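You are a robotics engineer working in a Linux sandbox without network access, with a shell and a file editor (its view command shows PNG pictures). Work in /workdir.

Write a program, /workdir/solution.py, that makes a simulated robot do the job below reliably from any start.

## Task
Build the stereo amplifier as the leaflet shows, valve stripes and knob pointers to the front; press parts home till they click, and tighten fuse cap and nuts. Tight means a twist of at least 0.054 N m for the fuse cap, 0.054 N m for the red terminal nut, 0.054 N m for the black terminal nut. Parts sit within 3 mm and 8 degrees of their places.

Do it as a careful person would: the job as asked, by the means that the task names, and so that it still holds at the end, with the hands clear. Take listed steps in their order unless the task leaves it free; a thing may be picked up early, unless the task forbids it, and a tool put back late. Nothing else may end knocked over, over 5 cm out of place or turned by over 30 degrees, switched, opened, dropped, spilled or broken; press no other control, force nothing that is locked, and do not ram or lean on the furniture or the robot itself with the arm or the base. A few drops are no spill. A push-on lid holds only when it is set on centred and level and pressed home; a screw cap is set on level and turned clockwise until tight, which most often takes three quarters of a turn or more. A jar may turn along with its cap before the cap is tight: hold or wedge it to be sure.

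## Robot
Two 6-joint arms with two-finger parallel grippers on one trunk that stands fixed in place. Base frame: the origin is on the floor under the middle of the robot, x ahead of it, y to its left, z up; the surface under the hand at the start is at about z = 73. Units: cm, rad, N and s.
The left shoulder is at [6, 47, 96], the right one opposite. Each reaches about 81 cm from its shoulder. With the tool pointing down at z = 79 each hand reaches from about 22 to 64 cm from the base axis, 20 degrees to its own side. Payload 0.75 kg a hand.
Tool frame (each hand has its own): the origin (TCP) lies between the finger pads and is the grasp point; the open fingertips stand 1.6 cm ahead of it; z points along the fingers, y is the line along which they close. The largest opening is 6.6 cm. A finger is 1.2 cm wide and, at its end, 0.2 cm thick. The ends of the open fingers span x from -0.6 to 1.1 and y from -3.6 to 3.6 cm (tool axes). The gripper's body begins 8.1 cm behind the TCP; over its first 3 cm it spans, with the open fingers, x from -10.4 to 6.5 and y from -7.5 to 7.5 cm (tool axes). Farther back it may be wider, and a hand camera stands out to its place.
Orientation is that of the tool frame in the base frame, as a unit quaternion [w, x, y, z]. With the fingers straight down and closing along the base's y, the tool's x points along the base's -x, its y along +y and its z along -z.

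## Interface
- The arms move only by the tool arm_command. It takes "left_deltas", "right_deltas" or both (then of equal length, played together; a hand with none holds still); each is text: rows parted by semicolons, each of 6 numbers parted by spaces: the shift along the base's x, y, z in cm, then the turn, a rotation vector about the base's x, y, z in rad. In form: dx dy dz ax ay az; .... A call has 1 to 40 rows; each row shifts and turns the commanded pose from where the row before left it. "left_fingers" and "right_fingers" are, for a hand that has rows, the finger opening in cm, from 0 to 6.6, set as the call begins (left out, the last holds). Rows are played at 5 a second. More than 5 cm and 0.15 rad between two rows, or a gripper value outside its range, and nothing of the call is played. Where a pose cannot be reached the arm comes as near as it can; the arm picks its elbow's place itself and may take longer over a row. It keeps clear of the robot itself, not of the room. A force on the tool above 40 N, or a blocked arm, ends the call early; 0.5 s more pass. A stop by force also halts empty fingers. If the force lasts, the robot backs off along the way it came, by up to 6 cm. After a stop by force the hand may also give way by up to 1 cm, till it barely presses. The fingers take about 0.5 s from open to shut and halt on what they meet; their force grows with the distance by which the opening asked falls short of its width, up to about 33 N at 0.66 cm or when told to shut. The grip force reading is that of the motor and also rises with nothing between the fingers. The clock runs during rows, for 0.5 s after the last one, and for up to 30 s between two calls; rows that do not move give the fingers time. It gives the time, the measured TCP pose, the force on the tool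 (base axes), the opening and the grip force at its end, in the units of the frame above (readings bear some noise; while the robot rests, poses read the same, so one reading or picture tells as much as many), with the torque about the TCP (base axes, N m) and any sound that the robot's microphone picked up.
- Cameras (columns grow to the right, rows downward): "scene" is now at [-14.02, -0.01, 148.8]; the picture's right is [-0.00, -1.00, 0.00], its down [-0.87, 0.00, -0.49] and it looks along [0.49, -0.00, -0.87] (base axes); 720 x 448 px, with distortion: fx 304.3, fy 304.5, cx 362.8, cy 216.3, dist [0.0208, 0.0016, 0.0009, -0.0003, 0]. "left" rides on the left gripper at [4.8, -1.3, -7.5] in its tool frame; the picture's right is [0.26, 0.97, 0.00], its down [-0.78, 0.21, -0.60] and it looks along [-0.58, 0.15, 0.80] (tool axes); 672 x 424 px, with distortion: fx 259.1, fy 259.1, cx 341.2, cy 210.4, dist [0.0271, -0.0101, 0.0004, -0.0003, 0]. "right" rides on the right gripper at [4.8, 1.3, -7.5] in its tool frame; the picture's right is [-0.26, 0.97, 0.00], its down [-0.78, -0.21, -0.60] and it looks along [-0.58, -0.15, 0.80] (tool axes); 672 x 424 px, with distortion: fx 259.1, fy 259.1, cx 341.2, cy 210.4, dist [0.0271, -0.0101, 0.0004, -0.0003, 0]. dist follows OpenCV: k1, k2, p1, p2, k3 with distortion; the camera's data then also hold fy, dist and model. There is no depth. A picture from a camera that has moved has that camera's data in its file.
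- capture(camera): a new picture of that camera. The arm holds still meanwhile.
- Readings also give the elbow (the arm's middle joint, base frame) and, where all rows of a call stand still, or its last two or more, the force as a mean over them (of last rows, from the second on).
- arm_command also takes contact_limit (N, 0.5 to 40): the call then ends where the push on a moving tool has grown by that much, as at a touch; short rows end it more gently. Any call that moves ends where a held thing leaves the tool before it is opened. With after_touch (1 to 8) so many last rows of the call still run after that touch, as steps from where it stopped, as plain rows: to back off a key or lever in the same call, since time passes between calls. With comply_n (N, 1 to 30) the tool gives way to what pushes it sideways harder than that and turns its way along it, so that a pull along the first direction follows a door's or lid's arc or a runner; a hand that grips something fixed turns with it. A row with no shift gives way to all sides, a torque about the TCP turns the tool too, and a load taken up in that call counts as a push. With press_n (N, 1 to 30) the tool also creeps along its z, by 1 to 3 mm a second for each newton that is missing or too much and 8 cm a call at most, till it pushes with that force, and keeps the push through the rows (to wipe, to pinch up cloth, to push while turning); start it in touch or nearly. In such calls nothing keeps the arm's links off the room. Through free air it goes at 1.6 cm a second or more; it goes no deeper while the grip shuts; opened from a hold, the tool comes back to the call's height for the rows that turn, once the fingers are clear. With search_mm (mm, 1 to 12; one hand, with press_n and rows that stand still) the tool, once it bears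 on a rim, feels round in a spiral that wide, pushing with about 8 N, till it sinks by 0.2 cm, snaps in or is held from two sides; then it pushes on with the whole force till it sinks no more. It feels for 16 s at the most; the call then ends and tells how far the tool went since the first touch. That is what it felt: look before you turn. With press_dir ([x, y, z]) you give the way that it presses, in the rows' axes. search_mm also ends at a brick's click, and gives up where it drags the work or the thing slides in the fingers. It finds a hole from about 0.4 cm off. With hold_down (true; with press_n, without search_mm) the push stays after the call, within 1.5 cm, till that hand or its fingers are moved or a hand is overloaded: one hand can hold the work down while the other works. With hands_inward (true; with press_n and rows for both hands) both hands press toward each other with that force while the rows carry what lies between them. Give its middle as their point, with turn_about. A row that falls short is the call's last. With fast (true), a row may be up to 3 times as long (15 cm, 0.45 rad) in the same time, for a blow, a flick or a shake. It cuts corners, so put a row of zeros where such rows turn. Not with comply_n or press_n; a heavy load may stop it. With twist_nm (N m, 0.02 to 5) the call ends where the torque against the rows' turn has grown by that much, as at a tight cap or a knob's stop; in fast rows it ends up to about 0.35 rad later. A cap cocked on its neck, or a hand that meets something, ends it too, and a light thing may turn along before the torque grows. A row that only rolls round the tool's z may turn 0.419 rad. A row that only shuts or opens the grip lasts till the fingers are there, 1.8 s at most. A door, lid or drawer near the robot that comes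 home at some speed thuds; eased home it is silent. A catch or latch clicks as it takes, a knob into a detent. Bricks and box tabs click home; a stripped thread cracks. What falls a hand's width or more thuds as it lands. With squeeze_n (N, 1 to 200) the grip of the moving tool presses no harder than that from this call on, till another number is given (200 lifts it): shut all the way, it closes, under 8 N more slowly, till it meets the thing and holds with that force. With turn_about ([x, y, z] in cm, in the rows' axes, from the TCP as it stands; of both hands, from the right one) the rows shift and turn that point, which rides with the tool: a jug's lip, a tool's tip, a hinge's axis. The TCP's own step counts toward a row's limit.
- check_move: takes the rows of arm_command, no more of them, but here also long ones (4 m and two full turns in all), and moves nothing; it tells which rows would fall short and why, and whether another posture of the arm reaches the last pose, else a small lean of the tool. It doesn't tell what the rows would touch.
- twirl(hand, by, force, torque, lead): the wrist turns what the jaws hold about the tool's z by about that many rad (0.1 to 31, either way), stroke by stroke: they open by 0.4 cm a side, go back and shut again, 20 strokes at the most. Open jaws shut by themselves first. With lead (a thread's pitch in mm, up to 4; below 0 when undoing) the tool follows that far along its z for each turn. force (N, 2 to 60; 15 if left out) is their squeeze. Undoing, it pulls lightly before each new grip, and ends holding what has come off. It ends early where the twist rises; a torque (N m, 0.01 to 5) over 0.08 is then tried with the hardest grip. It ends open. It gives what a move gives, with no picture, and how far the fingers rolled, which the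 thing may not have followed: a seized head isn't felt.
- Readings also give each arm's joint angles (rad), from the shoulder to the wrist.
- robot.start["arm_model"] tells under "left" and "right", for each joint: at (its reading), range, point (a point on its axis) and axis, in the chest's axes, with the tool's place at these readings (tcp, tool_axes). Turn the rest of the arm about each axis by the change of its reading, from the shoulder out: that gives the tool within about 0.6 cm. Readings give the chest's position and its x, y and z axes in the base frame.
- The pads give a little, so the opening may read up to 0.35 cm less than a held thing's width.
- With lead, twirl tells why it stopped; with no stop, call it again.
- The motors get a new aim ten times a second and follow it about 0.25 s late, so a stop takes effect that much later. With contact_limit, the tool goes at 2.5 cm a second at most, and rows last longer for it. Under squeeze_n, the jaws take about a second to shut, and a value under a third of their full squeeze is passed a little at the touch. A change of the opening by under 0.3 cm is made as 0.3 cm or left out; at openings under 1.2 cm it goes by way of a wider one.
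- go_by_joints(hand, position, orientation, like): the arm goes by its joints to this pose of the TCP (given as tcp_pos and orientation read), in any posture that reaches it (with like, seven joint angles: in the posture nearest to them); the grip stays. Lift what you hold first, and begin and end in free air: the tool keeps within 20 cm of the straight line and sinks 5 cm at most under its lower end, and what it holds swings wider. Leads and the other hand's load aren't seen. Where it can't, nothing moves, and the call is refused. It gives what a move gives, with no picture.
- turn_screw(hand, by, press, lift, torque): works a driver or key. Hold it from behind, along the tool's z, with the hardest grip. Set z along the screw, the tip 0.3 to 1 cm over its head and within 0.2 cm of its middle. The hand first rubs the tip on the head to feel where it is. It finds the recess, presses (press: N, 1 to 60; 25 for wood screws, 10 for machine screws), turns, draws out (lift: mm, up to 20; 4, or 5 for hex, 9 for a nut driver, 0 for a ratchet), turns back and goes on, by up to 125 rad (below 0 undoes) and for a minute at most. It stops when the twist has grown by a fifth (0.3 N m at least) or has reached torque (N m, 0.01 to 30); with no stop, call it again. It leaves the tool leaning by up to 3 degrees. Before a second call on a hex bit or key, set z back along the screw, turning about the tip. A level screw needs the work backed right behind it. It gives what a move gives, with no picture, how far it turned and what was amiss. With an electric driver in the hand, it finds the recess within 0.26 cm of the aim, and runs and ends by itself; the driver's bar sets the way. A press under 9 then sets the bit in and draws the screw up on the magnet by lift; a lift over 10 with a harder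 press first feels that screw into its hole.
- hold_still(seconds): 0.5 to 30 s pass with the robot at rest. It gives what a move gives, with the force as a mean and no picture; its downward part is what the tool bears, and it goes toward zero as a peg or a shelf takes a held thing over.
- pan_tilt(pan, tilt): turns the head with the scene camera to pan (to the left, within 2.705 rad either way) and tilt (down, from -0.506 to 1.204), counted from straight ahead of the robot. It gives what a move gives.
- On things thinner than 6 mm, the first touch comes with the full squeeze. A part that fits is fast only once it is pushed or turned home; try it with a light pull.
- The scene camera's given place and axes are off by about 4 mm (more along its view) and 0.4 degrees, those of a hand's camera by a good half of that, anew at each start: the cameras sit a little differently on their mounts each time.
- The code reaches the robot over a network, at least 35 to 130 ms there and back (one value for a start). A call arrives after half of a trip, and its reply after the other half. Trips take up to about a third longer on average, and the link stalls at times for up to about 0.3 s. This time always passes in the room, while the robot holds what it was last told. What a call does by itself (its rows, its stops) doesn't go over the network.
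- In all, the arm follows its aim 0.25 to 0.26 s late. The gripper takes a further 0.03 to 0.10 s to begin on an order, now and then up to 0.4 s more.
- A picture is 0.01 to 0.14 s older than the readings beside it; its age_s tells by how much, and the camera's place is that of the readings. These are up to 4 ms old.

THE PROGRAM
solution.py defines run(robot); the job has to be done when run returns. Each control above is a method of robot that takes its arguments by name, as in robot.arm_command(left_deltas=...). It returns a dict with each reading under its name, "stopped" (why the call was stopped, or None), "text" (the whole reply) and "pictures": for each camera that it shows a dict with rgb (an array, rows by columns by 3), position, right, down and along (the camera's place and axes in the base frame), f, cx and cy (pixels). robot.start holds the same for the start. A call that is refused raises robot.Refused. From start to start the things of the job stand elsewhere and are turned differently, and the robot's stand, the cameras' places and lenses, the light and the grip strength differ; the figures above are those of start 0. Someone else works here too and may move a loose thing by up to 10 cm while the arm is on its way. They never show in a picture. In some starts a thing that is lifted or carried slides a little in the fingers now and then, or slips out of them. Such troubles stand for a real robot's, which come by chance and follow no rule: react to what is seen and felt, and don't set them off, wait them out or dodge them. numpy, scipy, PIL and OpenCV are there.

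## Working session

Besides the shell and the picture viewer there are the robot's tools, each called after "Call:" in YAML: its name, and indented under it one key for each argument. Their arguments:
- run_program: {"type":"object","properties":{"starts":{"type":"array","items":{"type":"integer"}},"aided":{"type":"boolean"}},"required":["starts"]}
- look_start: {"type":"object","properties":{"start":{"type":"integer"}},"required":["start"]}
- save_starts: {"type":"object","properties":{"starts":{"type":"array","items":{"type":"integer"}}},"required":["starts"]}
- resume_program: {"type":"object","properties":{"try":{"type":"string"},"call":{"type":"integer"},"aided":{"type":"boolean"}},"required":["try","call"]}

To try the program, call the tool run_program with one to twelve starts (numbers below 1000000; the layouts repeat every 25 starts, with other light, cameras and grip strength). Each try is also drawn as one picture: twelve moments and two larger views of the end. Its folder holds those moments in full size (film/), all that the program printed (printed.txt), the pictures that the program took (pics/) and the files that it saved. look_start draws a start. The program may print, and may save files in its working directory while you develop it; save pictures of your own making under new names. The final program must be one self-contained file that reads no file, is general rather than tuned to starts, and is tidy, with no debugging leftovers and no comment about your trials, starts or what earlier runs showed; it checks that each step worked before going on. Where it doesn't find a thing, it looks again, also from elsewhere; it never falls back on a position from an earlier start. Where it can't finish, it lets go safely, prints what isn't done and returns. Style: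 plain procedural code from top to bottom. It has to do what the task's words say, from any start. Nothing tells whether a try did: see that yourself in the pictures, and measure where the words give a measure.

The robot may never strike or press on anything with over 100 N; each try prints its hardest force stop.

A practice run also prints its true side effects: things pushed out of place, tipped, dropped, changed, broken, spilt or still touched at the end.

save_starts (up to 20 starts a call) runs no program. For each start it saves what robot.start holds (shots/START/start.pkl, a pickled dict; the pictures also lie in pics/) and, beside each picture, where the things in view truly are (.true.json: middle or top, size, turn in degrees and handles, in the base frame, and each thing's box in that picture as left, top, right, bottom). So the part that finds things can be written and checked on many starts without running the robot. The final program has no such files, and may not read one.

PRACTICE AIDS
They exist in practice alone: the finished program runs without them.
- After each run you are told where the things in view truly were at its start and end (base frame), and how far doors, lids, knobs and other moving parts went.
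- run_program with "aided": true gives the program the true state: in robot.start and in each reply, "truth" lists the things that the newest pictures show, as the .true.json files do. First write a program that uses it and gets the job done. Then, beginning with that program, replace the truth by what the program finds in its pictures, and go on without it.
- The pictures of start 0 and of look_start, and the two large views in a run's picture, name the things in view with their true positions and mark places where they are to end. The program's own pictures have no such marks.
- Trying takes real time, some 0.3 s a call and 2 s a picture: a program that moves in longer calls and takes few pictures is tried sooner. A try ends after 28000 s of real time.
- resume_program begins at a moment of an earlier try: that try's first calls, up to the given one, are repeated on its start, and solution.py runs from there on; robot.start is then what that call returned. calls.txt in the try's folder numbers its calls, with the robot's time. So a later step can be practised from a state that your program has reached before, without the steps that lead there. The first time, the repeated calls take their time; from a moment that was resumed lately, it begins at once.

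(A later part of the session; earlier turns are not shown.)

Call:
run_program:
  starts: [1200,1301,1403,1506,1608,1710,1812,1914,2016,2119,2221,2322]

```text
start 1200: the program ran to its end; ended at 3264 s after 1738 calls; force stops 0; side effects: none; picture: runs/041_start1200/film.png
truly, at the start (base frame, cm): cartridge fuse middle [45.7, -25.5, 75.6], turned -90.0 degrees; output valve middle [45.7, 49.0, 78.9], turned -115.0 degrees; rectifier valve middle [45.7, 34.0, 79.4], turned -70.0 degrees; output valve middle [45.7, 41.5, 78.9], turned -55.0 degrees; small driver valve middle [46.3, -8.9, 75.0], turned -94.0 degrees; valve shield middle [30.7, -9.1, 75.4], turned 85.0 degrees; smoothing capacitor middle [34.8, 33.1, 75.5], turned -105.0 degrees; output transformer middle [31.9, 53.2, 76.6], turned 86.0 degrees; pointer knob middle [27.7, 43.5, 75.0], turned -50.0 degrees; small driver valve middle [45.7, -19.5, 77.3], turned -120.0 degrees; valve shield middle [24.5, -15.9, 75.4], turned -178.0 degrees; smoothing capacitor middle [24.8, 21.7, 75.5], turned 51.0 degrees; output transformer middle [55.9, -29.9, 76.0], turned -7.0 degrees; pointer knob middle [27.7, 35.5, 75.0], turned -145.0 degrees; red terminal nut middle [24.2, -10.8, 74.8], turned -72.0 degrees; fuse cap middle [24.0, -6.5, 75.0], turned 162.0 degrees
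truly, at the end (base frame, cm): output valve middle [38.4, 20.5, 84.0], turned -90.0 degrees; rectifier valve middle [38.4, 10.0, 84.5], turned -90.0 degrees; output valve middle [38.4, -0.5, 84.0], turned -91.0 degrees; valve shield middle [35.8, 15.3, 82.4], turned 94.0 degrees; smoothing capacitor middle [45.4, 3.0, 82.1], turned 176.0 degrees; output transformer middle [45.4, 23.3, 82.5], turned 90.0 degrees; pointer knob middle [32.4, 19.8, 80.6], turned -89.0 degrees; valve shield middle [35.8, 4.7, 82.4], turned 153.0 degrees; smoothing capacitor middle [45.4, 17.0, 82.1], turned 56.0 degrees; output transformer middle [45.4, -3.3, 82.5], turned -90.0 degrees; pointer knob middle [32.4, 0.2, 80.6], turned -90.0 degrees; red terminal nut middle [36.6, 25.0, 80.8], turned -86.0 degrees; black terminal nut middle [32.0, 25.0, 80.8], turned -116.0 degrees; fuse cap middle [32.0, 10.0, 81.6], turned 139.0 degrees; pilot lamp jewel middle [34.2, -5.0, 80.4], turned -64.0 degrees; amplifier chassis middle [39.2, 10.0, 79.8], turned -90.0 degrees
The amplifier is built.

start 1301: the program ran to its end; ended at 3052 s after 1771 calls; force stops 0; side effects: none; picture: runs/041_start1301/film.png
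truly, at the start (base frame, cm): cartridge fuse middle [60.7, -35.5, 75.6], turned -90.0 degrees; output valve middle [60.7, 39.0, 78.9], turned -115.0 degrees; rectifier valve middle [60.7, 24.0, 79.4], turned -70.0 degrees; output valve middle [60.7, 31.5, 78.9], turned -55.0 degrees; small driver valve middle [60.7, -23.0, 77.3], turned -75.0 degrees; valve shield middle [55.7, -20.6, 75.4], turned 36.0 degrees; smoothing capacitor middle [48.6, 31.2, 75.5], turned 59.0 degrees; output transformer middle [48.1, 45.2, 76.4], turned 90.0 degrees; pointer knob middle [42.7, 33.5, 75.0], turned -50.0 degrees; small driver valve middle [60.7, -29.5, 77.3], turned -120.0 degrees; valve shield middle [39.8, -17.7, 75.4], turned -9.0 degrees; smoothing capacitor middle [39.2, 17.3, 75.5], turned 66.0 degrees; output transformer middle [56.3, -44.6, 76.5], turned -90.0 degrees; pointer knob middle [42.7, 25.5, 75.0], turned -145.0 degrees; red terminal nut middle [44.8, -27.8, 74.8], turned -135.0 degrees; black terminal nut middle [39.2, -45.8, 73.8], turned -110.0 degrees
truly, at the end (base frame, cm): output valve middle [53.3, 10.6, 84.0], turned -90.0 degrees; rectifier valve middle [53.3, 0.1, 84.5], turned -91.0 degrees; output valve middle [53.3, -10.4, 84.0], turned -90.0 degrees; valve shield middle [50.7, 5.4, 82.4], turned 177.0 degrees; smoothing capacitor middle [60.3, 7.1, 82.1], turned 178.0 degrees; output transformer middle [60.3, 13.4, 82.5], turned 91.0 degrees; pointer knob middle [47.4, 9.9, 80.6], turned -90.0 degrees; valve shield middle [50.7, -5.2, 82.4], turned -146.0 degrees; smoothing capacitor middle [60.3, -6.9, 82.1], turned -116.0 degrees; output transformer middle [60.3, -13.2, 82.5], turned -91.0 degrees; pointer knob middle [47.4,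 -9.7, 80.6], turned -89.0 degrees; red terminal nut middle [51.5, 15.1, 80.8], turned -177.0 degrees; black terminal nut middle [46.9, 15.1, 80.8], turned -156.0 degrees; fuse cap middle [46.9, 0.1, 81.6], turned -163.0 degrees; pilot lamp jewel middle [49.1, -14.9, 80.4], turned 161.0 degrees
The amplifier is built.

start 1403: the program ran to its end; ended at 3147 s after 1656 calls; force stops 0; side effects: none; picture: runs/041_start1403/film.png
truly, at the start (base frame, cm): cartridge fuse middle [45.7, -25.5, 75.6], turned -90.0 degrees; output valve middle [45.7, 49.0, 78.9], turned -115.0 degrees; rectifier valve middle [45.7, 34.0, 79.4], turned -70.0 degrees; output valve middle [45.7, 41.5, 78.9], turned -55.0 degrees; small driver valve middle [45.7, -13.0, 77.3], turned -75.0 degrees; valve shield middle [32.4, -15.6, 75.4], turned -70.0 degrees; smoothing capacitor middle [37.0, 42.1, 75.5], turned 16.0 degrees; output transformer middle [32.2, 52.3, 76.6], turned 89.0 degrees; pointer knob middle [27.7, 43.5, 75.0], turned -50.0 degrees; small driver valve middle [45.7, -19.5, 77.3], turned -120.0 degrees; valve shield middle [39.5, -21.9, 75.4], turned -36.0 degrees; smoothing capacitor middle [25.1, 24.4, 75.5], turned -25.0 degrees; output transformer middle [53.2, -37.0, 75.6], turned 39.0 degrees; pointer knob middle [29.4, 36.8, 75.0], turned -156.0 degrees; red terminal nut middle [30.5, -21.7, 74.8], turned -33.0 degrees; black terminal nut middle [31.5, -33.6, 74.8], turned -44.0 degrees
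truly, at the end (base frame, cm): output valve middle [38.4, 20.5, 84.0], turned -90.0 degrees; rectifier valve middle [38.4, 10.0, 84.5], turned -90.0 degrees; output valve middle [38.4, -0.5, 84.0], turned -90.0 degrees; valve shield middle [35.8, 15.3, 82.4], turned -117.0 degrees; smoothing capacitor middle [45.4, 17.0, 82.1], turned 102.0 degrees; output transformer middle [45.4, 23.3, 82.5], turned 90.0 degrees; pointer knob middle [32.4, 19.8, 80.6], turned -90.0 degrees; valve shield middle [35.8, 4.7, 82.4], turned -87.0 degrees; smoothing capacitor middle [45.4, 3.0, 82.1], turned -126.0 degrees; output transformer middle [45.4, -3.3, 82.5], turned -90.0 degrees; pointer knob middle [32.4, 0.2, 80.6], turned -90.0 degrees; red terminal nut middle [36.6, 25.0, 80.8], turned -139.0 degrees; black terminal nut middle [32.0, 25.0, 80.8], turned 66.0 degrees; fuse cap middle [32.0, 10.0, 81.6], turned -54.0 degrees; pilot lamp jewel middle [34.2, -5.0, 80.4], turned -84.0 degrees; amplifier chassis middle [39.2, 10.0, 79.8], turned -90.0 degrees
The amplifier is built.

start 1506: the program ran to its end; ended at 3179 s after 1714 calls; force stops 0; side effects: none; picture: runs/041_start1506/film.png
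truly, at the start (base frame, cm): cartridge fuse middle [45.7, -25.5, 75.6], turned -90.0 degrees; output valve middle [45.7, 49.0, 78.9], turned -115.0 degrees; rectifier valve middle [45.7, 34.0, 79.4], turned -70.0 degrees; output valve middle [45.7, 41.5, 78.9], turned -55.0 degrees; small driver valve middle [45.7, -13.0, 77.3], turned -75.0 degrees; valve shield middle [40.8, -22.2, 75.4], turned 13.0 degrees; smoothing capacitor middle [39.7, 38.8, 75.5], turned 75.0 degrees; output transformer middle [31.9, 52.6, 76.6], turned 94.0 degrees; pointer knob middle [27.7, 43.5, 75.0], turned -50.0 degrees; small driver valve middle [45.7, -19.5, 77.3], turned -120.0 degrees; valve shield middle [30.8, -12.4, 75.4], turned -19.0 degrees; smoothing capacitor middle [25.2, 26.2, 75.5], turned 8.0 degrees; output transformer middle [48.9, -40.2, 75.6], turned -34.0 degrees; pointer knob middle [27.7, 35.5, 75.0], turned -145.0 degrees; red terminal nut middle [24.4, -2.1, 74.8], turned -14.0 degrees; black terminal nut middle [36.3, -35.6, 73.8], turned -130.0 degrees
truly, at the end (base frame, cm): output valve middle [38.4, 20.5, 84.0], turned -90.0 degrees; rectifier valve middle [38.4, 10.0, 84.5], turned -90.0 degrees; output valve middle [38.4, -0.5, 84.0], turned -90.0 degrees; valve shield middle [35.8, 4.7, 82.4], turned -92.0 degrees; smoothing capacitor middle [45.4, 17.0, 82.1], turned -146.0 degrees; output transformer middle [45.4, 23.3, 82.5], turned 90.0 degrees; pointer knob middle [32.4, 19.8, 80.6], turned -90.0 degrees; valve shield middle [35.8, 15.3, 82.4], turned -141.0 degrees; smoothing capacitor middle [45.4, 3.0, 82.1], turned -54.0 degrees; output transformer middle [45.4, -3.3, 82.5], turned -91.0 degrees; pointer knob middle [32.4, 0.2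, 80.6], turned -90.0 degrees; red terminal nut middle [36.6, 25.0, 80.8], turned 123.0 degrees; black terminal nut middle [32.0, 25.0, 80.8], turned 76.0 degrees; fuse cap middle [32.0, 10.0, 81.6], turned -153.0 degrees; pilot lamp jewel middle [34.2, -5.0, 80.4], turned -102.0 degrees; amplifier chassis middle [39.2, 10.0, 79.8], turned -90.0 degrees
The amplifier is built.

start 1608: the program ran to its end; ended at 3065 s after 1638 calls; force stops 0; side effects: none; picture: runs/041_start1608/film.png
truly, at the start (base frame, cm): cartridge fuse middle [55.7, -35.5, 75.6], turned -90.0 degrees; output valve middle [55.7, 39.0, 78.9], turned -115.0 degrees; rectifier valve middle [55.7, 24.0, 79.4], turned -70.0 degrees; output valve middle [55.7, 31.5, 78.9], turned -55.0 degrees; small driver valve middle [55.7, -23.0, 77.3], turned -75.0 degrees; valve shield middle [45.6, -21.8, 75.4], turned -164.0 degrees; smoothing capacitor middle [45.4, 32.0, 75.5], turned -95.0 degrees; output transformer middle [64.2, 36.9, 76.3], turned 0.0 degrees; pointer knob middle [37.7, 33.5, 75.0], turned -50.0 degrees; small driver valve middle [55.7, -29.5, 77.3], turned -120.0 degrees; valve shield middle [47.0, -27.9, 75.4], turned -116.0 degrees; smoothing capacitor middle [34.9, 7.1, 75.5], turned -39.0 degrees; output transformer middle [27.2, -21.9, 76.2], turned -180.0 degrees; pointer knob middle [37.4, 26.6, 75.0], turned 178.0 degrees; red terminal nut middle [52.5, -35.3, 74.8], turned 122.0 degrees; black terminal nut middle [55.8, -46.9, 73.8], turned 29.0 degrees
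truly, at the end (base frame, cm): output valve middle [48.3, 10.5, 84.0], turned -90.0 degrees; rectifier valve middle [48.3, 0.0, 84.5], turned -90.0 degrees; output valve middle [48.4, -10.5, 84.0], turned -90.0 degrees; valve shield middle [45.7, 5.3, 82.4], turned -150.0 degrees; smoothing capacitor middle [55.3, 7.0, 82.1], turned 79.0 degrees; output transformer middle [55.3, 13.3, 82.5], turned 90.0 degrees; pointer knob middle [42.4, 9.8, 80.6], turned -89.0 degrees; valve shield middle [45.8, -5.3, 82.4], turned -165.0 degrees; smoothing capacitor middle [55.4, -7.0, 82.1], turned -118.0 degrees; output transformer middle [55.4, -13.3, 82.5], turned -90.0 degrees; pointer knob middle [42.4, -9.8, 80.6], turned -90.0 degrees; red terminal nut middle [46.5, 15.0, 80.8], turned -177.0 degrees; black terminal nut middle [41.9, 15.0, 80.8], turned 34.0 degrees; fuse cap middle [41.9, 0.0, 81.6], turned -77.0 degrees; pilot lamp jewel middle [44.2, -15.0, 80.4], turned -75.0 degrees
The amplifier is built.

start 1710: the program ran to its end; ended at 3119 s after 1738 calls; force stops 0; side effects: none; picture: runs/041_start1710/film.png
truly, at the start (base frame, cm): cartridge fuse middle [45.7, -25.5, 75.6], turned -90.0 degrees; output valve middle [45.7, 49.0, 78.9], turned -115.0 degrees; rectifier valve middle [45.7, 34.0, 79.4], turned -70.0 degrees; output valve middle [45.7, 41.5, 78.9], turned -55.0 degrees; small driver valve middle [45.7, -13.0, 77.3], turned -75.0 degrees; valve shield middle [23.9, -20.4, 75.4], turned 98.0 degrees; smoothing capacitor middle [24.9, 18.2, 75.5], turned 66.0 degrees; output transformer middle [33.0, 52.8, 76.6], turned 93.0 degrees; pointer knob middle [27.7, 43.5, 75.0], turned -50.0 degrees; small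 driver valve middle [45.7, -19.5, 77.3], turned -120.0 degrees; valve shield middle [39.1, -22.5, 75.4], turned -89.0 degrees; smoothing capacitor middle [34.2, 34.3, 75.5], turned 45.0 degrees; output transformer middle [27.1, -30.6, 76.6], turned 3.0 degrees; pointer knob middle [27.7, 35.5, 75.0], turned -145.0 degrees; red terminal nut middle [25.7, -0.9, 74.8], turned -60.0 degrees; black terminal nut middle [57.2, -27.3, 73.8], turned -60.0 degrees
truly, at the end (base frame, cm): output valve middle [38.4, 20.5, 84.0], turned -90.0 degrees; rectifier valve middle [38.4, 10.0, 84.5], turned -90.0 degrees; output valve middle [38.4, -0.5, 84.0], turned -91.0 degrees; valve shield middle [35.8, 15.3, 82.4], turned -135.0 degrees; smoothing capacitor middle [45.4, 17.0, 82.1], turned -164.0 degrees; output transformer middle [45.4, 23.3, 82.5], turned 90.0 degrees; pointer knob middle [32.4, 19.8, 80.6], turned -90.0 degrees; valve shield middle [35.8, 4.7, 82.4], turned -109.0 degrees; smoothing capacitor middle [45.4, 3.0, 82.1], turned -52.0 degrees; output transformer middle [45.4, -3.3, 82.5], turned -91.0 degrees; pointer knob middle [32.4, 0.2, 80.6], turned -90.0 degrees; red terminal nut middle [36.6, 25.0, 80.8], turned -94.0 degrees; black terminal nut middle [32.0, 25.0, 80.8], turned -82.0 degrees; fuse cap middle [32.0, 10.0, 81.6], turned -78.0 degrees; pilot lamp jewel middle [34.2, -5.0, 80.4], turned -108.0 degrees; amplifier chassis middle [39.2, 10.0, 79.8], turned -90.0 degrees
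The amplifier is built.

start 1812: the program ran to its end; ended at 3136 s after 1654 calls; force stops 0; side effects: none; picture: runs/041_start1812/film.png
truly, at the start (base frame, cm): cartridge fuse middle [60.7, -35.5, 75.6], turned -90.0 degrees; output valve middle [60.7, 39.0, 78.9], turned -115.0 degrees; rectifier valve middle [60.7, 24.0, 79.4], turned -70.0 degrees; output valve middle [60.7, 31.5, 78.9], turned -55.0 degrees; small driver valve middle [60.7, -23.0, 77.3], turned -75.0 degrees; valve shield middle [39.3, -4.3, 75.4], turned -94.0 degrees; smoothing capacitor middle [44.0, 20.1, 75.5], turned 16.0 degrees; output transformer middle [40.8, 41.4, 76.6], turned 38.0 degrees; pointer knob middle [42.7, 33.5, 75.0], turned -50.0 degrees; small driver valve middle [60.7, -29.5, 77.3], turned -120.0 degrees; valve shield middle [56.3, -33.4, 75.4], turned 22.0 degrees; smoothing capacitor middle [51.7, 22.5, 76.9], turned -90.0 degrees; output transformer middle [58.9, -47.7, 76.0], turned -101.0 degrees; pointer knob middle [42.7, 25.5, 75.0], turned -145.0 degrees; red terminal nut middle [39.8, -29.9, 74.8], turned 159.0 degrees; black terminal nut middle [35.7, -42.2, 74.8], turned 112.0 degrees
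truly, at the end (base frame, cm): output valve middle [53.3, 10.6, 84.0], turned -90.0 degrees; rectifier valve middle [53.3, 0.1, 84.5], turned -91.0 degrees; output valve middle [53.4, -10.4, 84.0], turned -89.0 degrees; valve shield middle [50.7, 5.4, 82.4], turned -149.0 degrees; smoothing capacitor middle [60.3, 7.1, 82.1], turned -169.0 degrees; output transformer middle [60.3, 13.4, 82.5], turned 91.0 degrees; pointer knob middle [47.4, 9.9, 80.6], turned -90.0 degrees; valve shield middle [50.8, -5.2, 82.4], turned 121.0 degrees; smoothing capacitor middle [60.4, -6.9, 82.1], turned -148.0 degrees; output transformer middle [60.4, -13.2, 82.5], turned -90.0 degrees; pointer knob middle [47.4, -9.7, 80.6], turned -90.0 degrees; red terminal nut middle [51.5, 15.1, 80.8], turned 70.0 degrees; black terminal nut middle [46.9, 15.1, 80.8], turned -157.0 degrees; fuse cap middle [46.9, 0.1, 81.6], turned -176.0 degrees; pilot lamp jewel middle [49.2, -14.9, 80.4], turned -83.0 degrees
The amplifier is built.

start 1914: the program ran to its end; ended at 3034 s after 1598 calls; force stops 0; side effects: none; picture: runs/041_start1914/film.png
truly, at the start (base frame, cm): cartridge fuse middle [45.7, -25.5, 75.6], turned -90.0 degrees; output valve middle [45.7, 49.0, 78.9], turned -115.0 degrees; rectifier valve middle [45.7, 34.0, 79.4], turned -70.0 degrees; output valve middle [45.7, 41.5, 78.9], turned -55.0 degrees; small driver valve middle [45.7, -13.0, 77.3], turned -75.0 degrees; valve shield middle [24.1, 2.9, 75.4], turned -86.0 degrees; smoothing capacitor middle [39.6, 39.7, 75.5], turned -95.0 degrees; output transformer middle [54.3, 46.1, 76.3], turned 0.0 degrees; pointer knob middle [28.8, 44.6, 75.0], turned 0.0 degrees; small driver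 valve middle [45.7, -19.5, 77.3], turned -120.0 degrees; valve shield middle [35.9, -22.6, 75.4], turned -82.0 degrees; smoothing capacitor middle [34.6, 33.5, 75.5], turned -112.0 degrees; output transformer middle [40.3, -32.1, 76.9], turned 50.0 degrees; pointer knob middle [27.7, 35.5, 75.0], turned -145.0 degrees; red terminal nut middle [40.1, -22.0, 74.8], turned 92.0 degrees; black terminal nut middle [48.9, -29.8, 74.8], turned -81.0 degrees
truly, at the end (base frame, cm): output valve middle [38.4, 20.5, 84.0], turned -90.0 degrees; rectifier valve middle [38.4, 10.0, 84.5], turned -91.0 degrees; output valve middle [38.4, -0.5, 84.0], turned -90.0 degrees; valve shield middle [35.8, 15.3, 82.4], turned -169.0 degrees; smoothing capacitor middle [45.4, 17.0, 82.1], turned 41.0 degrees; output transformer middle [45.4, 23.3, 82.5], turned 91.0 degrees; pointer knob middle [32.5, 19.8, 80.6], turned -90.0 degrees; valve shield middle [35.8, 4.7, 82.4], turned -150.0 degrees; smoothing capacitor middle [45.4, 3.0, 82.1], turned -18.0 degrees; output transformer middle [45.4, -3.3, 82.5], turned 90.0 degrees; pointer knob middle [32.5, 0.2, 80.6], turned -90.0 degrees; red terminal nut middle [36.6, 25.0, 80.8], turned 43.0 degrees; black terminal nut middle [32.0, 25.0, 80.8], turned -142.0 degrees; fuse cap middle [32.0, 10.0, 81.6], turned -77.0 degrees; pilot lamp jewel middle [34.2, -5.0, 80.4], turned -49.0 degrees; amplifier chassis middle [39.2, 10.0, 79.8], turned -90.0 degrees
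The amplifier is built.

start 2016: the program ran to its end; ended at 2932 s after 1635 calls; force stops 0; side effects: none; picture: runs/041_start2016/film.png
truly, at the start (base frame, cm): cartridge fuse middle [45.7, -25.5, 75.6], turned -90.0 degrees; output valve middle [45.7, 49.0, 78.9], turned -115.0 degrees; rectifier valve middle [45.7, 34.0, 79.4], turned -70.0 degrees; output valve middle [45.7, 41.5, 78.9], turned -55.0 degrees; small driver valve middle [45.7, -13.0, 77.3], turned -75.0 degrees; valve shield middle [38.2, -16.7, 75.4], turned -142.0 degrees; smoothing capacitor middle [32.3, 29.9, 75.5], turned -84.0 degrees; output transformer middle [31.3, 54.9, 76.5], turned 90.0 degrees; pointer knob middle [27.7, 43.5, 75.0], turned -50.0 degrees; small driver valve middle [45.7, -19.5, 77.3], turned -120.0 degrees; valve shield middle [24.9, -2.3, 75.4], turned -164.0 degrees; smoothing capacitor middle [26.0, 21.3, 75.5], turned 71.0 degrees; output transformer middle [47.2, -37.7, 76.1], turned -112.0 degrees; pointer knob middle [27.7, 35.5, 75.0], turned -145.0 degrees; red terminal nut middle [25.5, -23.5, 74.8], turned -154.0 degrees; black terminal nut middle [25.9, -32.0, 74.8], turned 55.0 degrees
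truly, at the end (base frame, cm): output valve middle [38.4, 20.5, 84.0], turned -90.0 degrees; rectifier valve middle [38.4, 10.0, 84.5], turned -90.0 degrees; output valve middle [38.4, -0.5, 84.0], turned -90.0 degrees; valve shield middle [35.8, 15.3, 82.4], turned -15.0 degrees; smoothing capacitor middle [45.4, 17.0, 82.1], turned -122.0 degrees; output transformer middle [45.4, 23.3, 82.5], turned 89.0 degrees; pointer knob middle [32.4, 19.8, 80.6], turned -90.0 degrees; valve shield middle [35.8, 4.7, 82.4], turned -120.0 degrees; smoothing capacitor middle [45.4, 3.0, 82.1], turned 56.0 degrees; output transformer middle [45.4, -3.3, 82.5], turned -90.0 degrees; pointer knob middle [32.4, 0.2, 80.6], turned -90.0 degrees; red terminal nut middle [36.6, 25.0, 80.8], turned 115.0 degrees; black terminal nut middle [32.0, 25.0, 80.8], turned 147.0 degrees; fuse cap middle [32.0, 10.0, 81.6], turned -61.0 degrees; pilot lamp jewel middle [34.2, -5.0, 80.4], turned -90.0 degrees; amplifier chassis middle [39.2, 10.0, 79.8], turned -90.0 degrees
The amplifier is built.

start 2119: the program ran to its end; ended at 3064 s after 1649 calls; force stops 1, the hardest at 40 N; side effects: none; picture: runs/041_start2119/film.png
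truly, at the start (base frame, cm): cartridge fuse middle [55.7, -35.5, 75.6], turned -90.0 degrees; output valve middle [55.7, 39.0, 78.9], turned -115.0 degrees; rectifier valve middle [55.7, 24.0, 79.4], turned -70.0 degrees; output valve middle [55.7, 31.5, 78.9], turned -55.0 degrees; small driver valve middle [55.7, -23.0, 77.3], turned -75.0 degrees; valve shield middle [42.1, -35.1, 75.4], turned 15.0 degrees; smoothing capacitor middle [35.4, -0.2, 75.5], turned -61.0 degrees; output transformer middle [43.6, 43.3, 76.6], turned 90.0 degrees; pointer knob middle [37.7, 33.5, 75.0], turned -50.0 degrees; small driver valve middle [55.7, -29.5, 77.3], turned -120.0 degrees; valve shield middle [50.2, -31.6, 75.4], turned -72.0 degrees; smoothing capacitor middle [34.7, 12.3, 75.5], turned -14.0 degrees; output transformer middle [43.9, -47.3, 76.1], turned -53.0 degrees; pointer knob middle [37.7, 25.5, 75.0], turned -145.0 degrees; red terminal nut middle [50.4, -36.0, 74.8], turned 150.0 degrees; black terminal nut middle [30.0, -25.1, 74.8], turned 156.0 degrees
truly, at the end (base frame, cm): output valve middle [48.4, 10.6, 84.0], turned -90.0 degrees; rectifier valve middle [48.4, 0.1, 84.5], turned -90.0 degrees; output valve middle [48.4, -10.4, 84.0], turned -89.0 degrees; valve shield middle [45.8, 5.4, 82.4], turned 153.0 degrees; smoothing capacitor middle [55.4, -6.9, 82.1], turned 34.0 degrees; output transformer middle [55.4, 13.4, 82.5], turned 90.0 degrees; pointer knob middle [42.4, 9.9, 80.6], turned -89.0 degrees; valve shield middle [45.8, -5.2, 82.4], turned -167.0 degrees; smoothing capacitor middle [55.4, 7.1, 82.1], turned 103.0 degrees; output transformer middle [55.4, -13.2, 82.5], turned -91.0 degrees; pointer knob middle [42.4, -9.7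, 80.6], turned -90.0 degrees; red terminal nut middle [46.6, 15.1, 80.8], turned -20.0 degrees; black terminal nut middle [42.0, 15.1, 80.8], turned 81.0 degrees; fuse cap middle [42.0, 0.1, 81.6], turned -165.0 degrees; pilot lamp jewel middle [44.2, -14.9, 80.4], turned 169.0 degrees
The amplifier is built.

start 2221: the program ran to its end; ended at 3472 s after 1990 calls; force stops 1, the hardest at 40 N; side effects: none; picture: runs/041_start2221/film.png
truly, at the start (base frame, cm): cartridge fuse middle [65.7, -35.5, 75.6], turned -90.0 degrees; output valve middle [65.7, 39.0, 78.9], turned -115.0 degrees; rectifier valve middle [65.7, 24.0, 79.4], turned -70.0 degrees; output valve middle [65.7, 31.5, 78.9], turned -55.0 degrees; small driver valve middle [65.7, -23.0, 77.3], turned -75.0 degrees; valve shield middle [46.0, -15.3, 75.4], turned -31.0 degrees; smoothing capacitor middle [44.3, 7.2, 75.5], turned -53.0 degrees; output transformer middle [40.7, 16.3, 76.6], turned -167.0 degrees; pointer knob middle [45.9, 34.5, 75.0], turned -165.0 degrees; small driver valve middle [65.7, -29.5, 77.3], turned -120.0 degrees; valve shield middle [61.3, -26.4, 75.4], turned -38.0 degrees; smoothing capacitor middle [43.9, 1.0, 75.5], turned -61.0 degrees; output transformer middle [42.4, -26.5, 76.6], turned 168.0 degrees; pointer knob middle [47.7, 25.5, 75.0], turned -145.0 degrees; red terminal nut middle [45.4, -19.6, 74.8], turned 68.0 degrees; black terminal nut middle [49.4, -47.5, 73.8], turned -4.0 degrees
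truly, at the end (base frame, cm): output valve middle [58.4, 10.5, 84.0], turned -90.0 degrees; rectifier valve middle [58.4, 0.0, 84.5], turned -91.0 degrees; output valve middle [58.4, -10.5, 84.0], turned -91.0 degrees; valve shield middle [55.8, 5.3, 82.4], turned -145.0 degrees; smoothing capacitor middle [65.4, 7.0, 82.1], turned -151.0 degrees; output transformer middle [65.4, 13.3, 82.5], turned 90.0 degrees; pointer knob middle [52.4, 9.8, 80.6], turned -90.0 degrees; valve shield middle [55.8, -5.3, 82.4], turned -147.0 degrees; smoothing capacitor middle [65.4, -7.0, 82.1], turned 174.0 degrees; output transformer middle [65.4, -13.3, 82.5], turned -90.0 degrees; pointer knob middle [52.4, -9.8, 80.6], turned -91.0 degrees; red terminal nut middle [56.6, 15.0, 80.8], turned 84.0 degrees; black terminal nut middle [52.0, 15.0, 80.8], turned 82.0 degrees; fuse cap middle [52.0, 0.0, 81.6], turned -153.0 degrees; pilot lamp jewel middle [54.2, -15.0, 80.4], turned 158.0 degrees
The amplifier is built.

start 2322: the program ran to its end; ended at 3875 s after 2208 calls; force stops 0; side effects: none; picture: runs/041_start2322/film.png
truly, at the start (base frame, cm): cartridge fuse middle [65.7, -35.5, 75.6], turned -90.0 degrees; output valve middle [65.7, 39.0, 78.9], turned -115.0 degrees; rectifier valve middle [65.7, 24.0, 79.4], turned -70.0 degrees; output valve middle [65.7, 31.5, 78.9], turned -55.0 degrees; small driver valve middle [65.7, -23.0, 77.3], turned -75.0 degrees; valve shield middle [56.8, -20.9, 75.4], turned -100.0 degrees; smoothing capacitor middle [57.9, 32.1, 75.5], turned 70.0 degrees; output transformer middle [43.1, 14.5, 76.6], turned -9.0 degrees; pointer knob middle [47.7, 33.5, 75.0], turned -50.0 degrees; small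 driver valve middle [65.7, -29.5, 77.3], turned -120.0 degrees; valve shield middle [52.2, -36.2, 75.4], turned -11.0 degrees; smoothing capacitor middle [45.9, 4.6, 75.5], turned -73.0 degrees; output transformer middle [41.9, -26.5, 76.6], turned 162.0 degrees; pointer knob middle [47.7, 25.5, 75.0], turned -145.0 degrees; red terminal nut middle [52.3, -29.5, 74.8], turned -13.0 degrees; black terminal nut middle [49.1, -40.6, 74.8], turned -127.0 degrees
truly, at the end (base frame, cm): output valve middle [58.4, 10.5, 84.0], turned -90.0 degrees; rectifier valve middle [58.4, 0.0, 84.5], turned -90.0 degrees; output valve middle [58.4, -10.5, 84.0], turned -90.0 degrees; valve shield middle [55.8, 5.3, 82.4], turned -151.0 degrees; smoothing capacitor middle [65.4, 7.0, 82.1], turned 178.0 degrees; output transformer middle [65.4, 13.3, 82.5], turned 90.0 degrees; pointer knob middle [52.4, 9.8, 80.6], turned -90.0 degrees; valve shield middle [55.8, -5.3, 82.4], turned -135.0 degrees; smoothing capacitor middle [65.4, -7.0, 82.1], turned -168.0 degrees; output transformer middle [65.4, -13.3, 82.5], turned -90.0 degrees; pointer knob middle [52.4, -9.8, 80.6], turned -88.0 degrees; red terminal nut middle [56.6, 15.0, 80.8], turned -135.0 degrees; black terminal nut middle [52.0, 15.0, 80.8], turned -172.0 degrees; fuse cap middle [52.0, 0.0, 81.6], turned -164.0 degrees; pilot lamp jewel middle [54.2, -15.0, 80.4], turned 41.0 degrees
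The amplifier is built.
```

```bash
cd /workdir && cmp solution.py dev/sol_041.py && echo same && wc -l solution.py && ls runs | grep '^041' && ls runs/041_start2221 && grep -n -i -E "force|stop" runs/041_start2221/calls.txt | grep -i -E "40|above|over" | head -20
```

```text
same
2392 solution.py
041_start1200
041_start1301
041_start1403
041_start1506
041_start1608
041_start1710
041_start1812
041_start1914
041_start2016
041_start2119
041_start2221
041_start2322
calls.txt
film
film.png
pics
printed.txt
solution.py
```

```bash
cd /workdir && for d in runs/041_start*; do echo "== $d"; cat $d/printed.txt | tail -8; done
```

```text
== runs/041_start1200
The amplifier is built.
== runs/041_start1301
The amplifier is built.
== runs/041_start1403
The amplifier is built.
== runs/041_start1506
The amplifier is built.
== runs/041_start1608
The amplifier is built.
== runs/041_start1710
The amplifier is built.
== runs/041_start1812
The amplifier is built.
== runs/041_start1914
The amplifier is built.
== runs/041_start2016
The amplifier is built.
== runs/041_start2119
The amplifier is built.
== runs/041_start2221
The amplifier is built.
== runs/041_start2322
The amplifier is built.
```

View /workdir/runs/041_start2221/film.png

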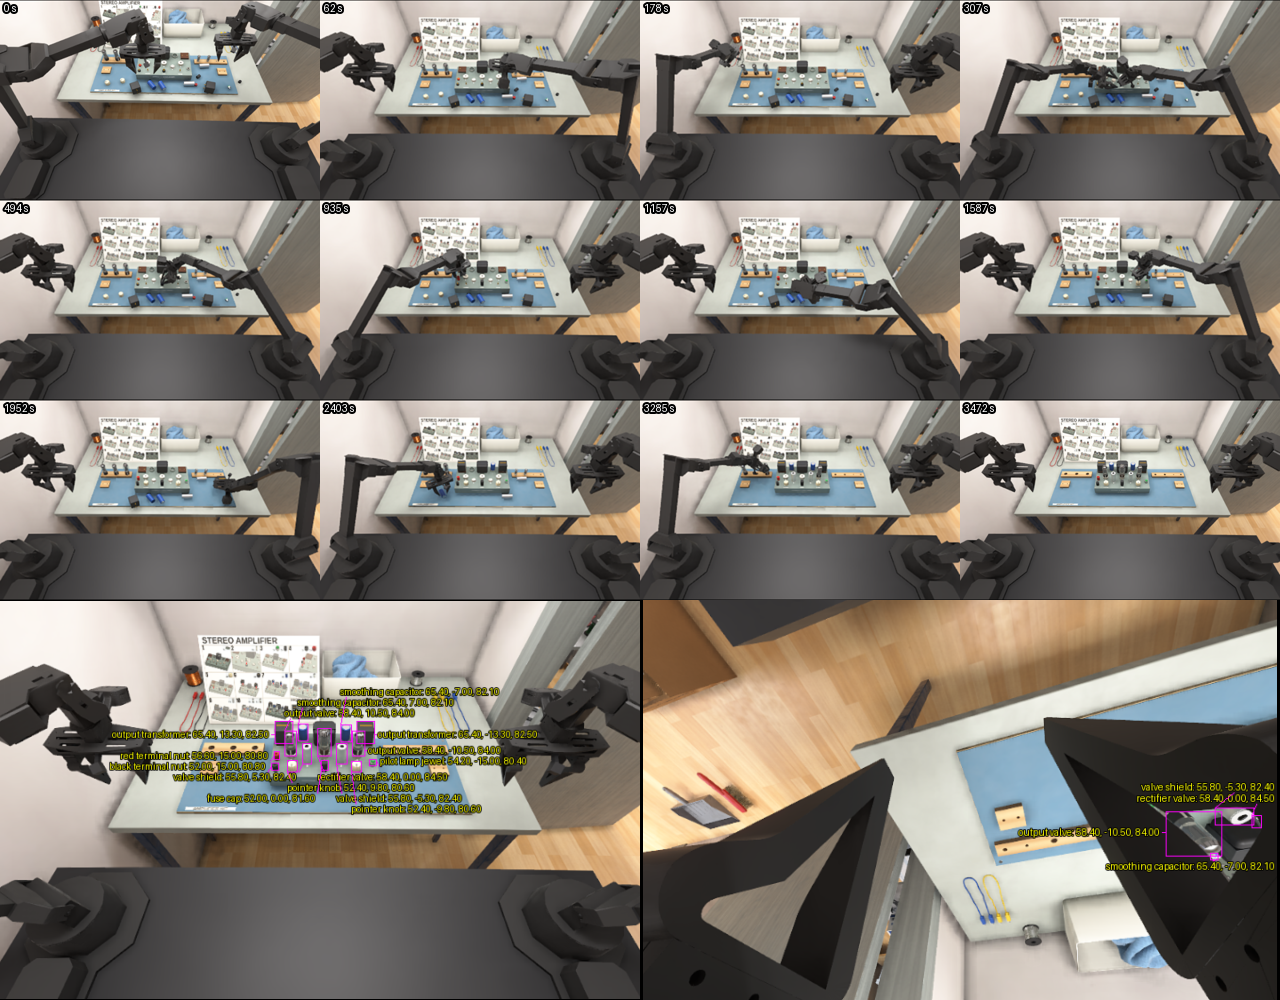

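View /workdir/runs/041_start2119/film.png

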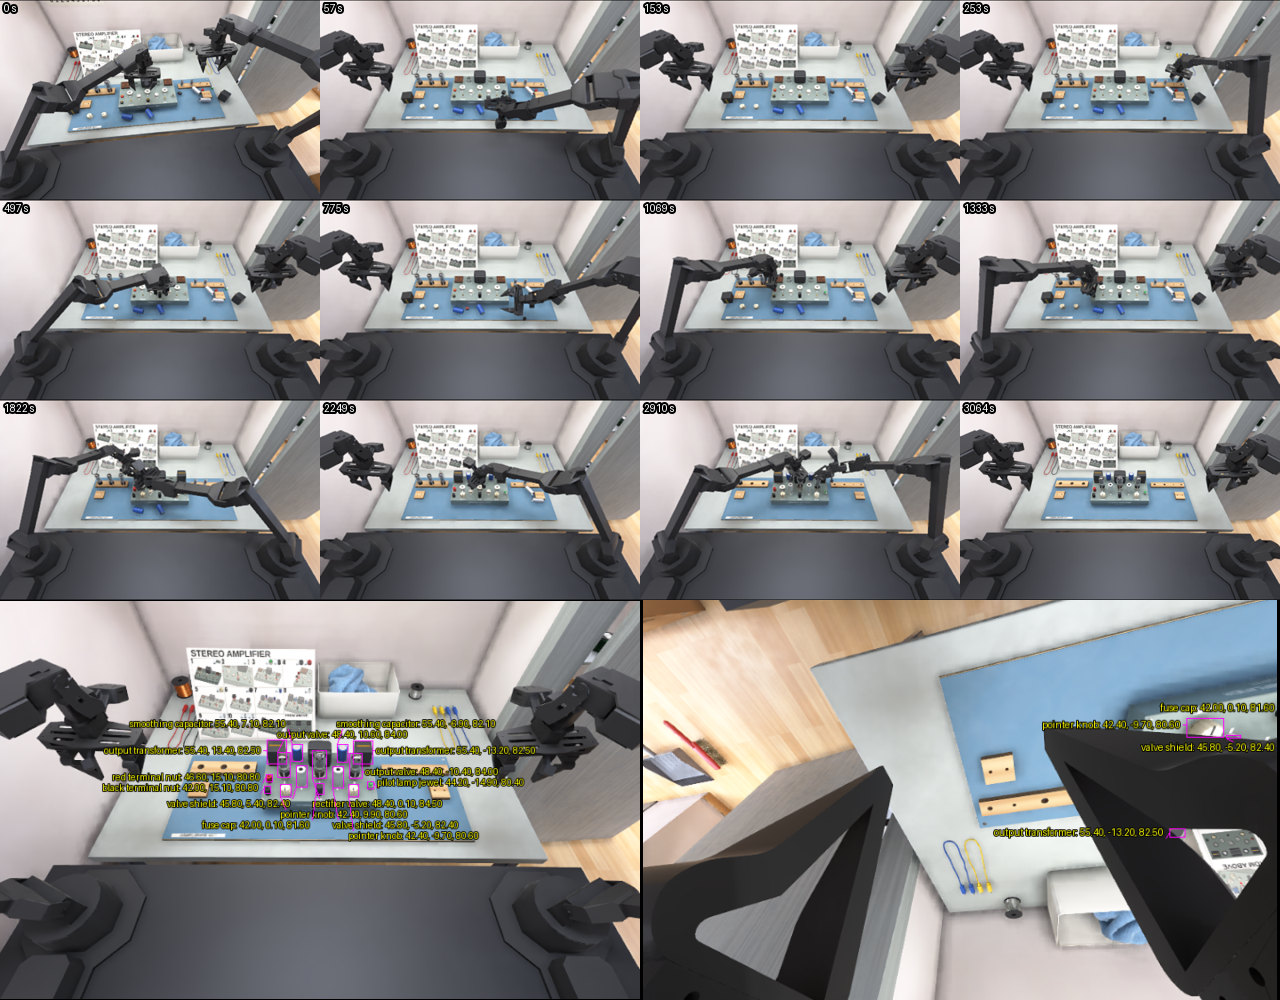

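```bash
cd /workdir && head -c 1500 runs/041_start2221/calls.txt; echo; wc -l runs/041_start2221/calls.txt; for d in runs/041_start*; do echo "$d $(grep -c -i 'stop' $d/calls.txt) $(grep -c -i -E 'thud|left the|slip' $d/calls.txt) $(wc -l < $d/calls.txt)"; done
```

```text
1 1.1 s pan_tilt
2 1.2 s capture
3 4.2 s arm_command
4 5.8 s arm_command
5 8.8 s arm_command
6 8.9 s capture
7 15.9 s arm_command
8 16.0 s capture
9 21.0 s arm_command
10 21.1 s capture
11 25.2 s arm_command
12 25.3 s capture
13 34.1 s arm_command
14 37.3 s arm_command
15 37.4 s capture
16 41.5 s arm_command
17 41.6 s capture
18 46.2 s arm_command
19 49.3 s arm_command
20 49.3 s capture
21 53.5 s arm_command
22 53.6 s capture
23 62.4 s arm_command
24 65.6 s arm_command
25 65.7 s capture
26 71.5 s arm_command
27 71.6 s capture
28 79.3 s arm_command
29 79.4 s capture
30 88.4 s arm_command
31 90.6 s arm_command
32 90.6 s capture
33 97.1 s arm_command
34 101.8 s arm_command
35 101.8 s capture
36 107.0 s arm_command
37 107.1 s capture
38 111.1 s arm_command
39 111.2 s capture
40 115.0 s arm_command
41 115.0 s capture
42 119.2 s arm_command
43 119.3 s capture
44 122.9 s arm_command
45 122.9 s capture
46 126.3 s arm_command
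47 126.4 s capture
48 131.4 s arm_command
49 131.5 s capture
50 138.1 s arm_command
51 138.1 s capture
52 143.0 s arm_command
53 143.0 s capture
54 147.0 s arm_command
55 147.1 s capture
56 150.3 s arm_command
57 150.3 s capture
58 155.3 s arm_command
59 155.4 s capture
60 159.4 s arm_command
61 159.4 s capture
62 168.5 s arm_command
63 172.3 s arm_command
64 172.4 s capture
65 177.8 s arm_command
66 177.9 s capture
67 181.8 s arm_command
68 185.8 s arm_command
69 185.9 s capture
70 193.1 s arm_command
71 193.2 s capture
72 195.9 s arm_command
73 196.0 s capture

1990 runs/041_start2221/calls.txt
runs/041_start1200 0 0 1738
runs/041_start1301 0 0 1771
runs/041_start1403 0 0 1656
runs/041_start1506 0 0 1714
runs/041_start1608 0 0 1638
runs/041_start1710 0 0 1738
runs/041_start1812 0 0 1654
runs/041_start1914 0 0 1598
runs/041_start2016 0 0 1635
runs/041_start2119 0 0 1649
runs/041_start2221 0 0 1990
runs/041_start2322 0 0 2207
```

```bash
cd /workdir && python -c "import ast;ast.parse(open('solution.py').read());print('parses')" && grep -n -E "^import|^from" solution.py && echo '--- file access / aids / leftovers' && grep -n -i -E "\bopen\(|pickle|np\.load|imread|imwrite|\.save\(|truth|aided|debug|trial|TODO|start [0-9]|run [0-9]|^class " solution.py; echo '--- prints'; grep -n "print(" solution.py
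```

```text
parses
1:import contextlib
2:import itertools
3:import math
5:import cv2
6:import numpy as np
7:from scipy import ndimage
8:from scipy.spatial.transform import Rotation
--- file access / aids / leftovers
--- prints
2318:        print("A part was heard to spring loose, and has not clicked again.")
2385:        print("Had to stop:", error)
2392:    print("Not done: " + ", ".join(name for name, _ in steps) if steps else "The amplifier is built.")
```

View /workdir/runs/041_start2322/film.png

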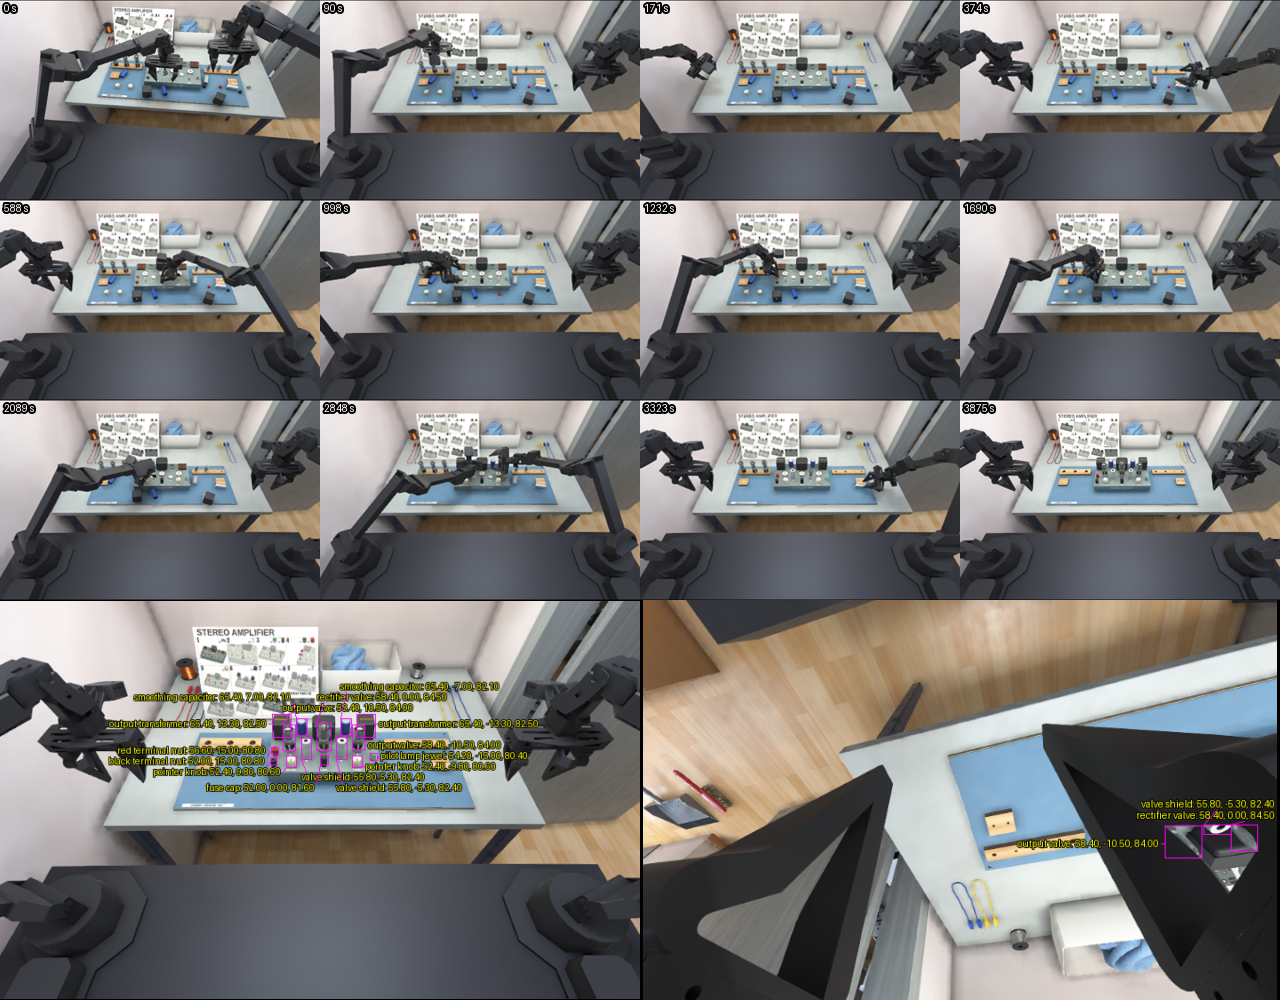

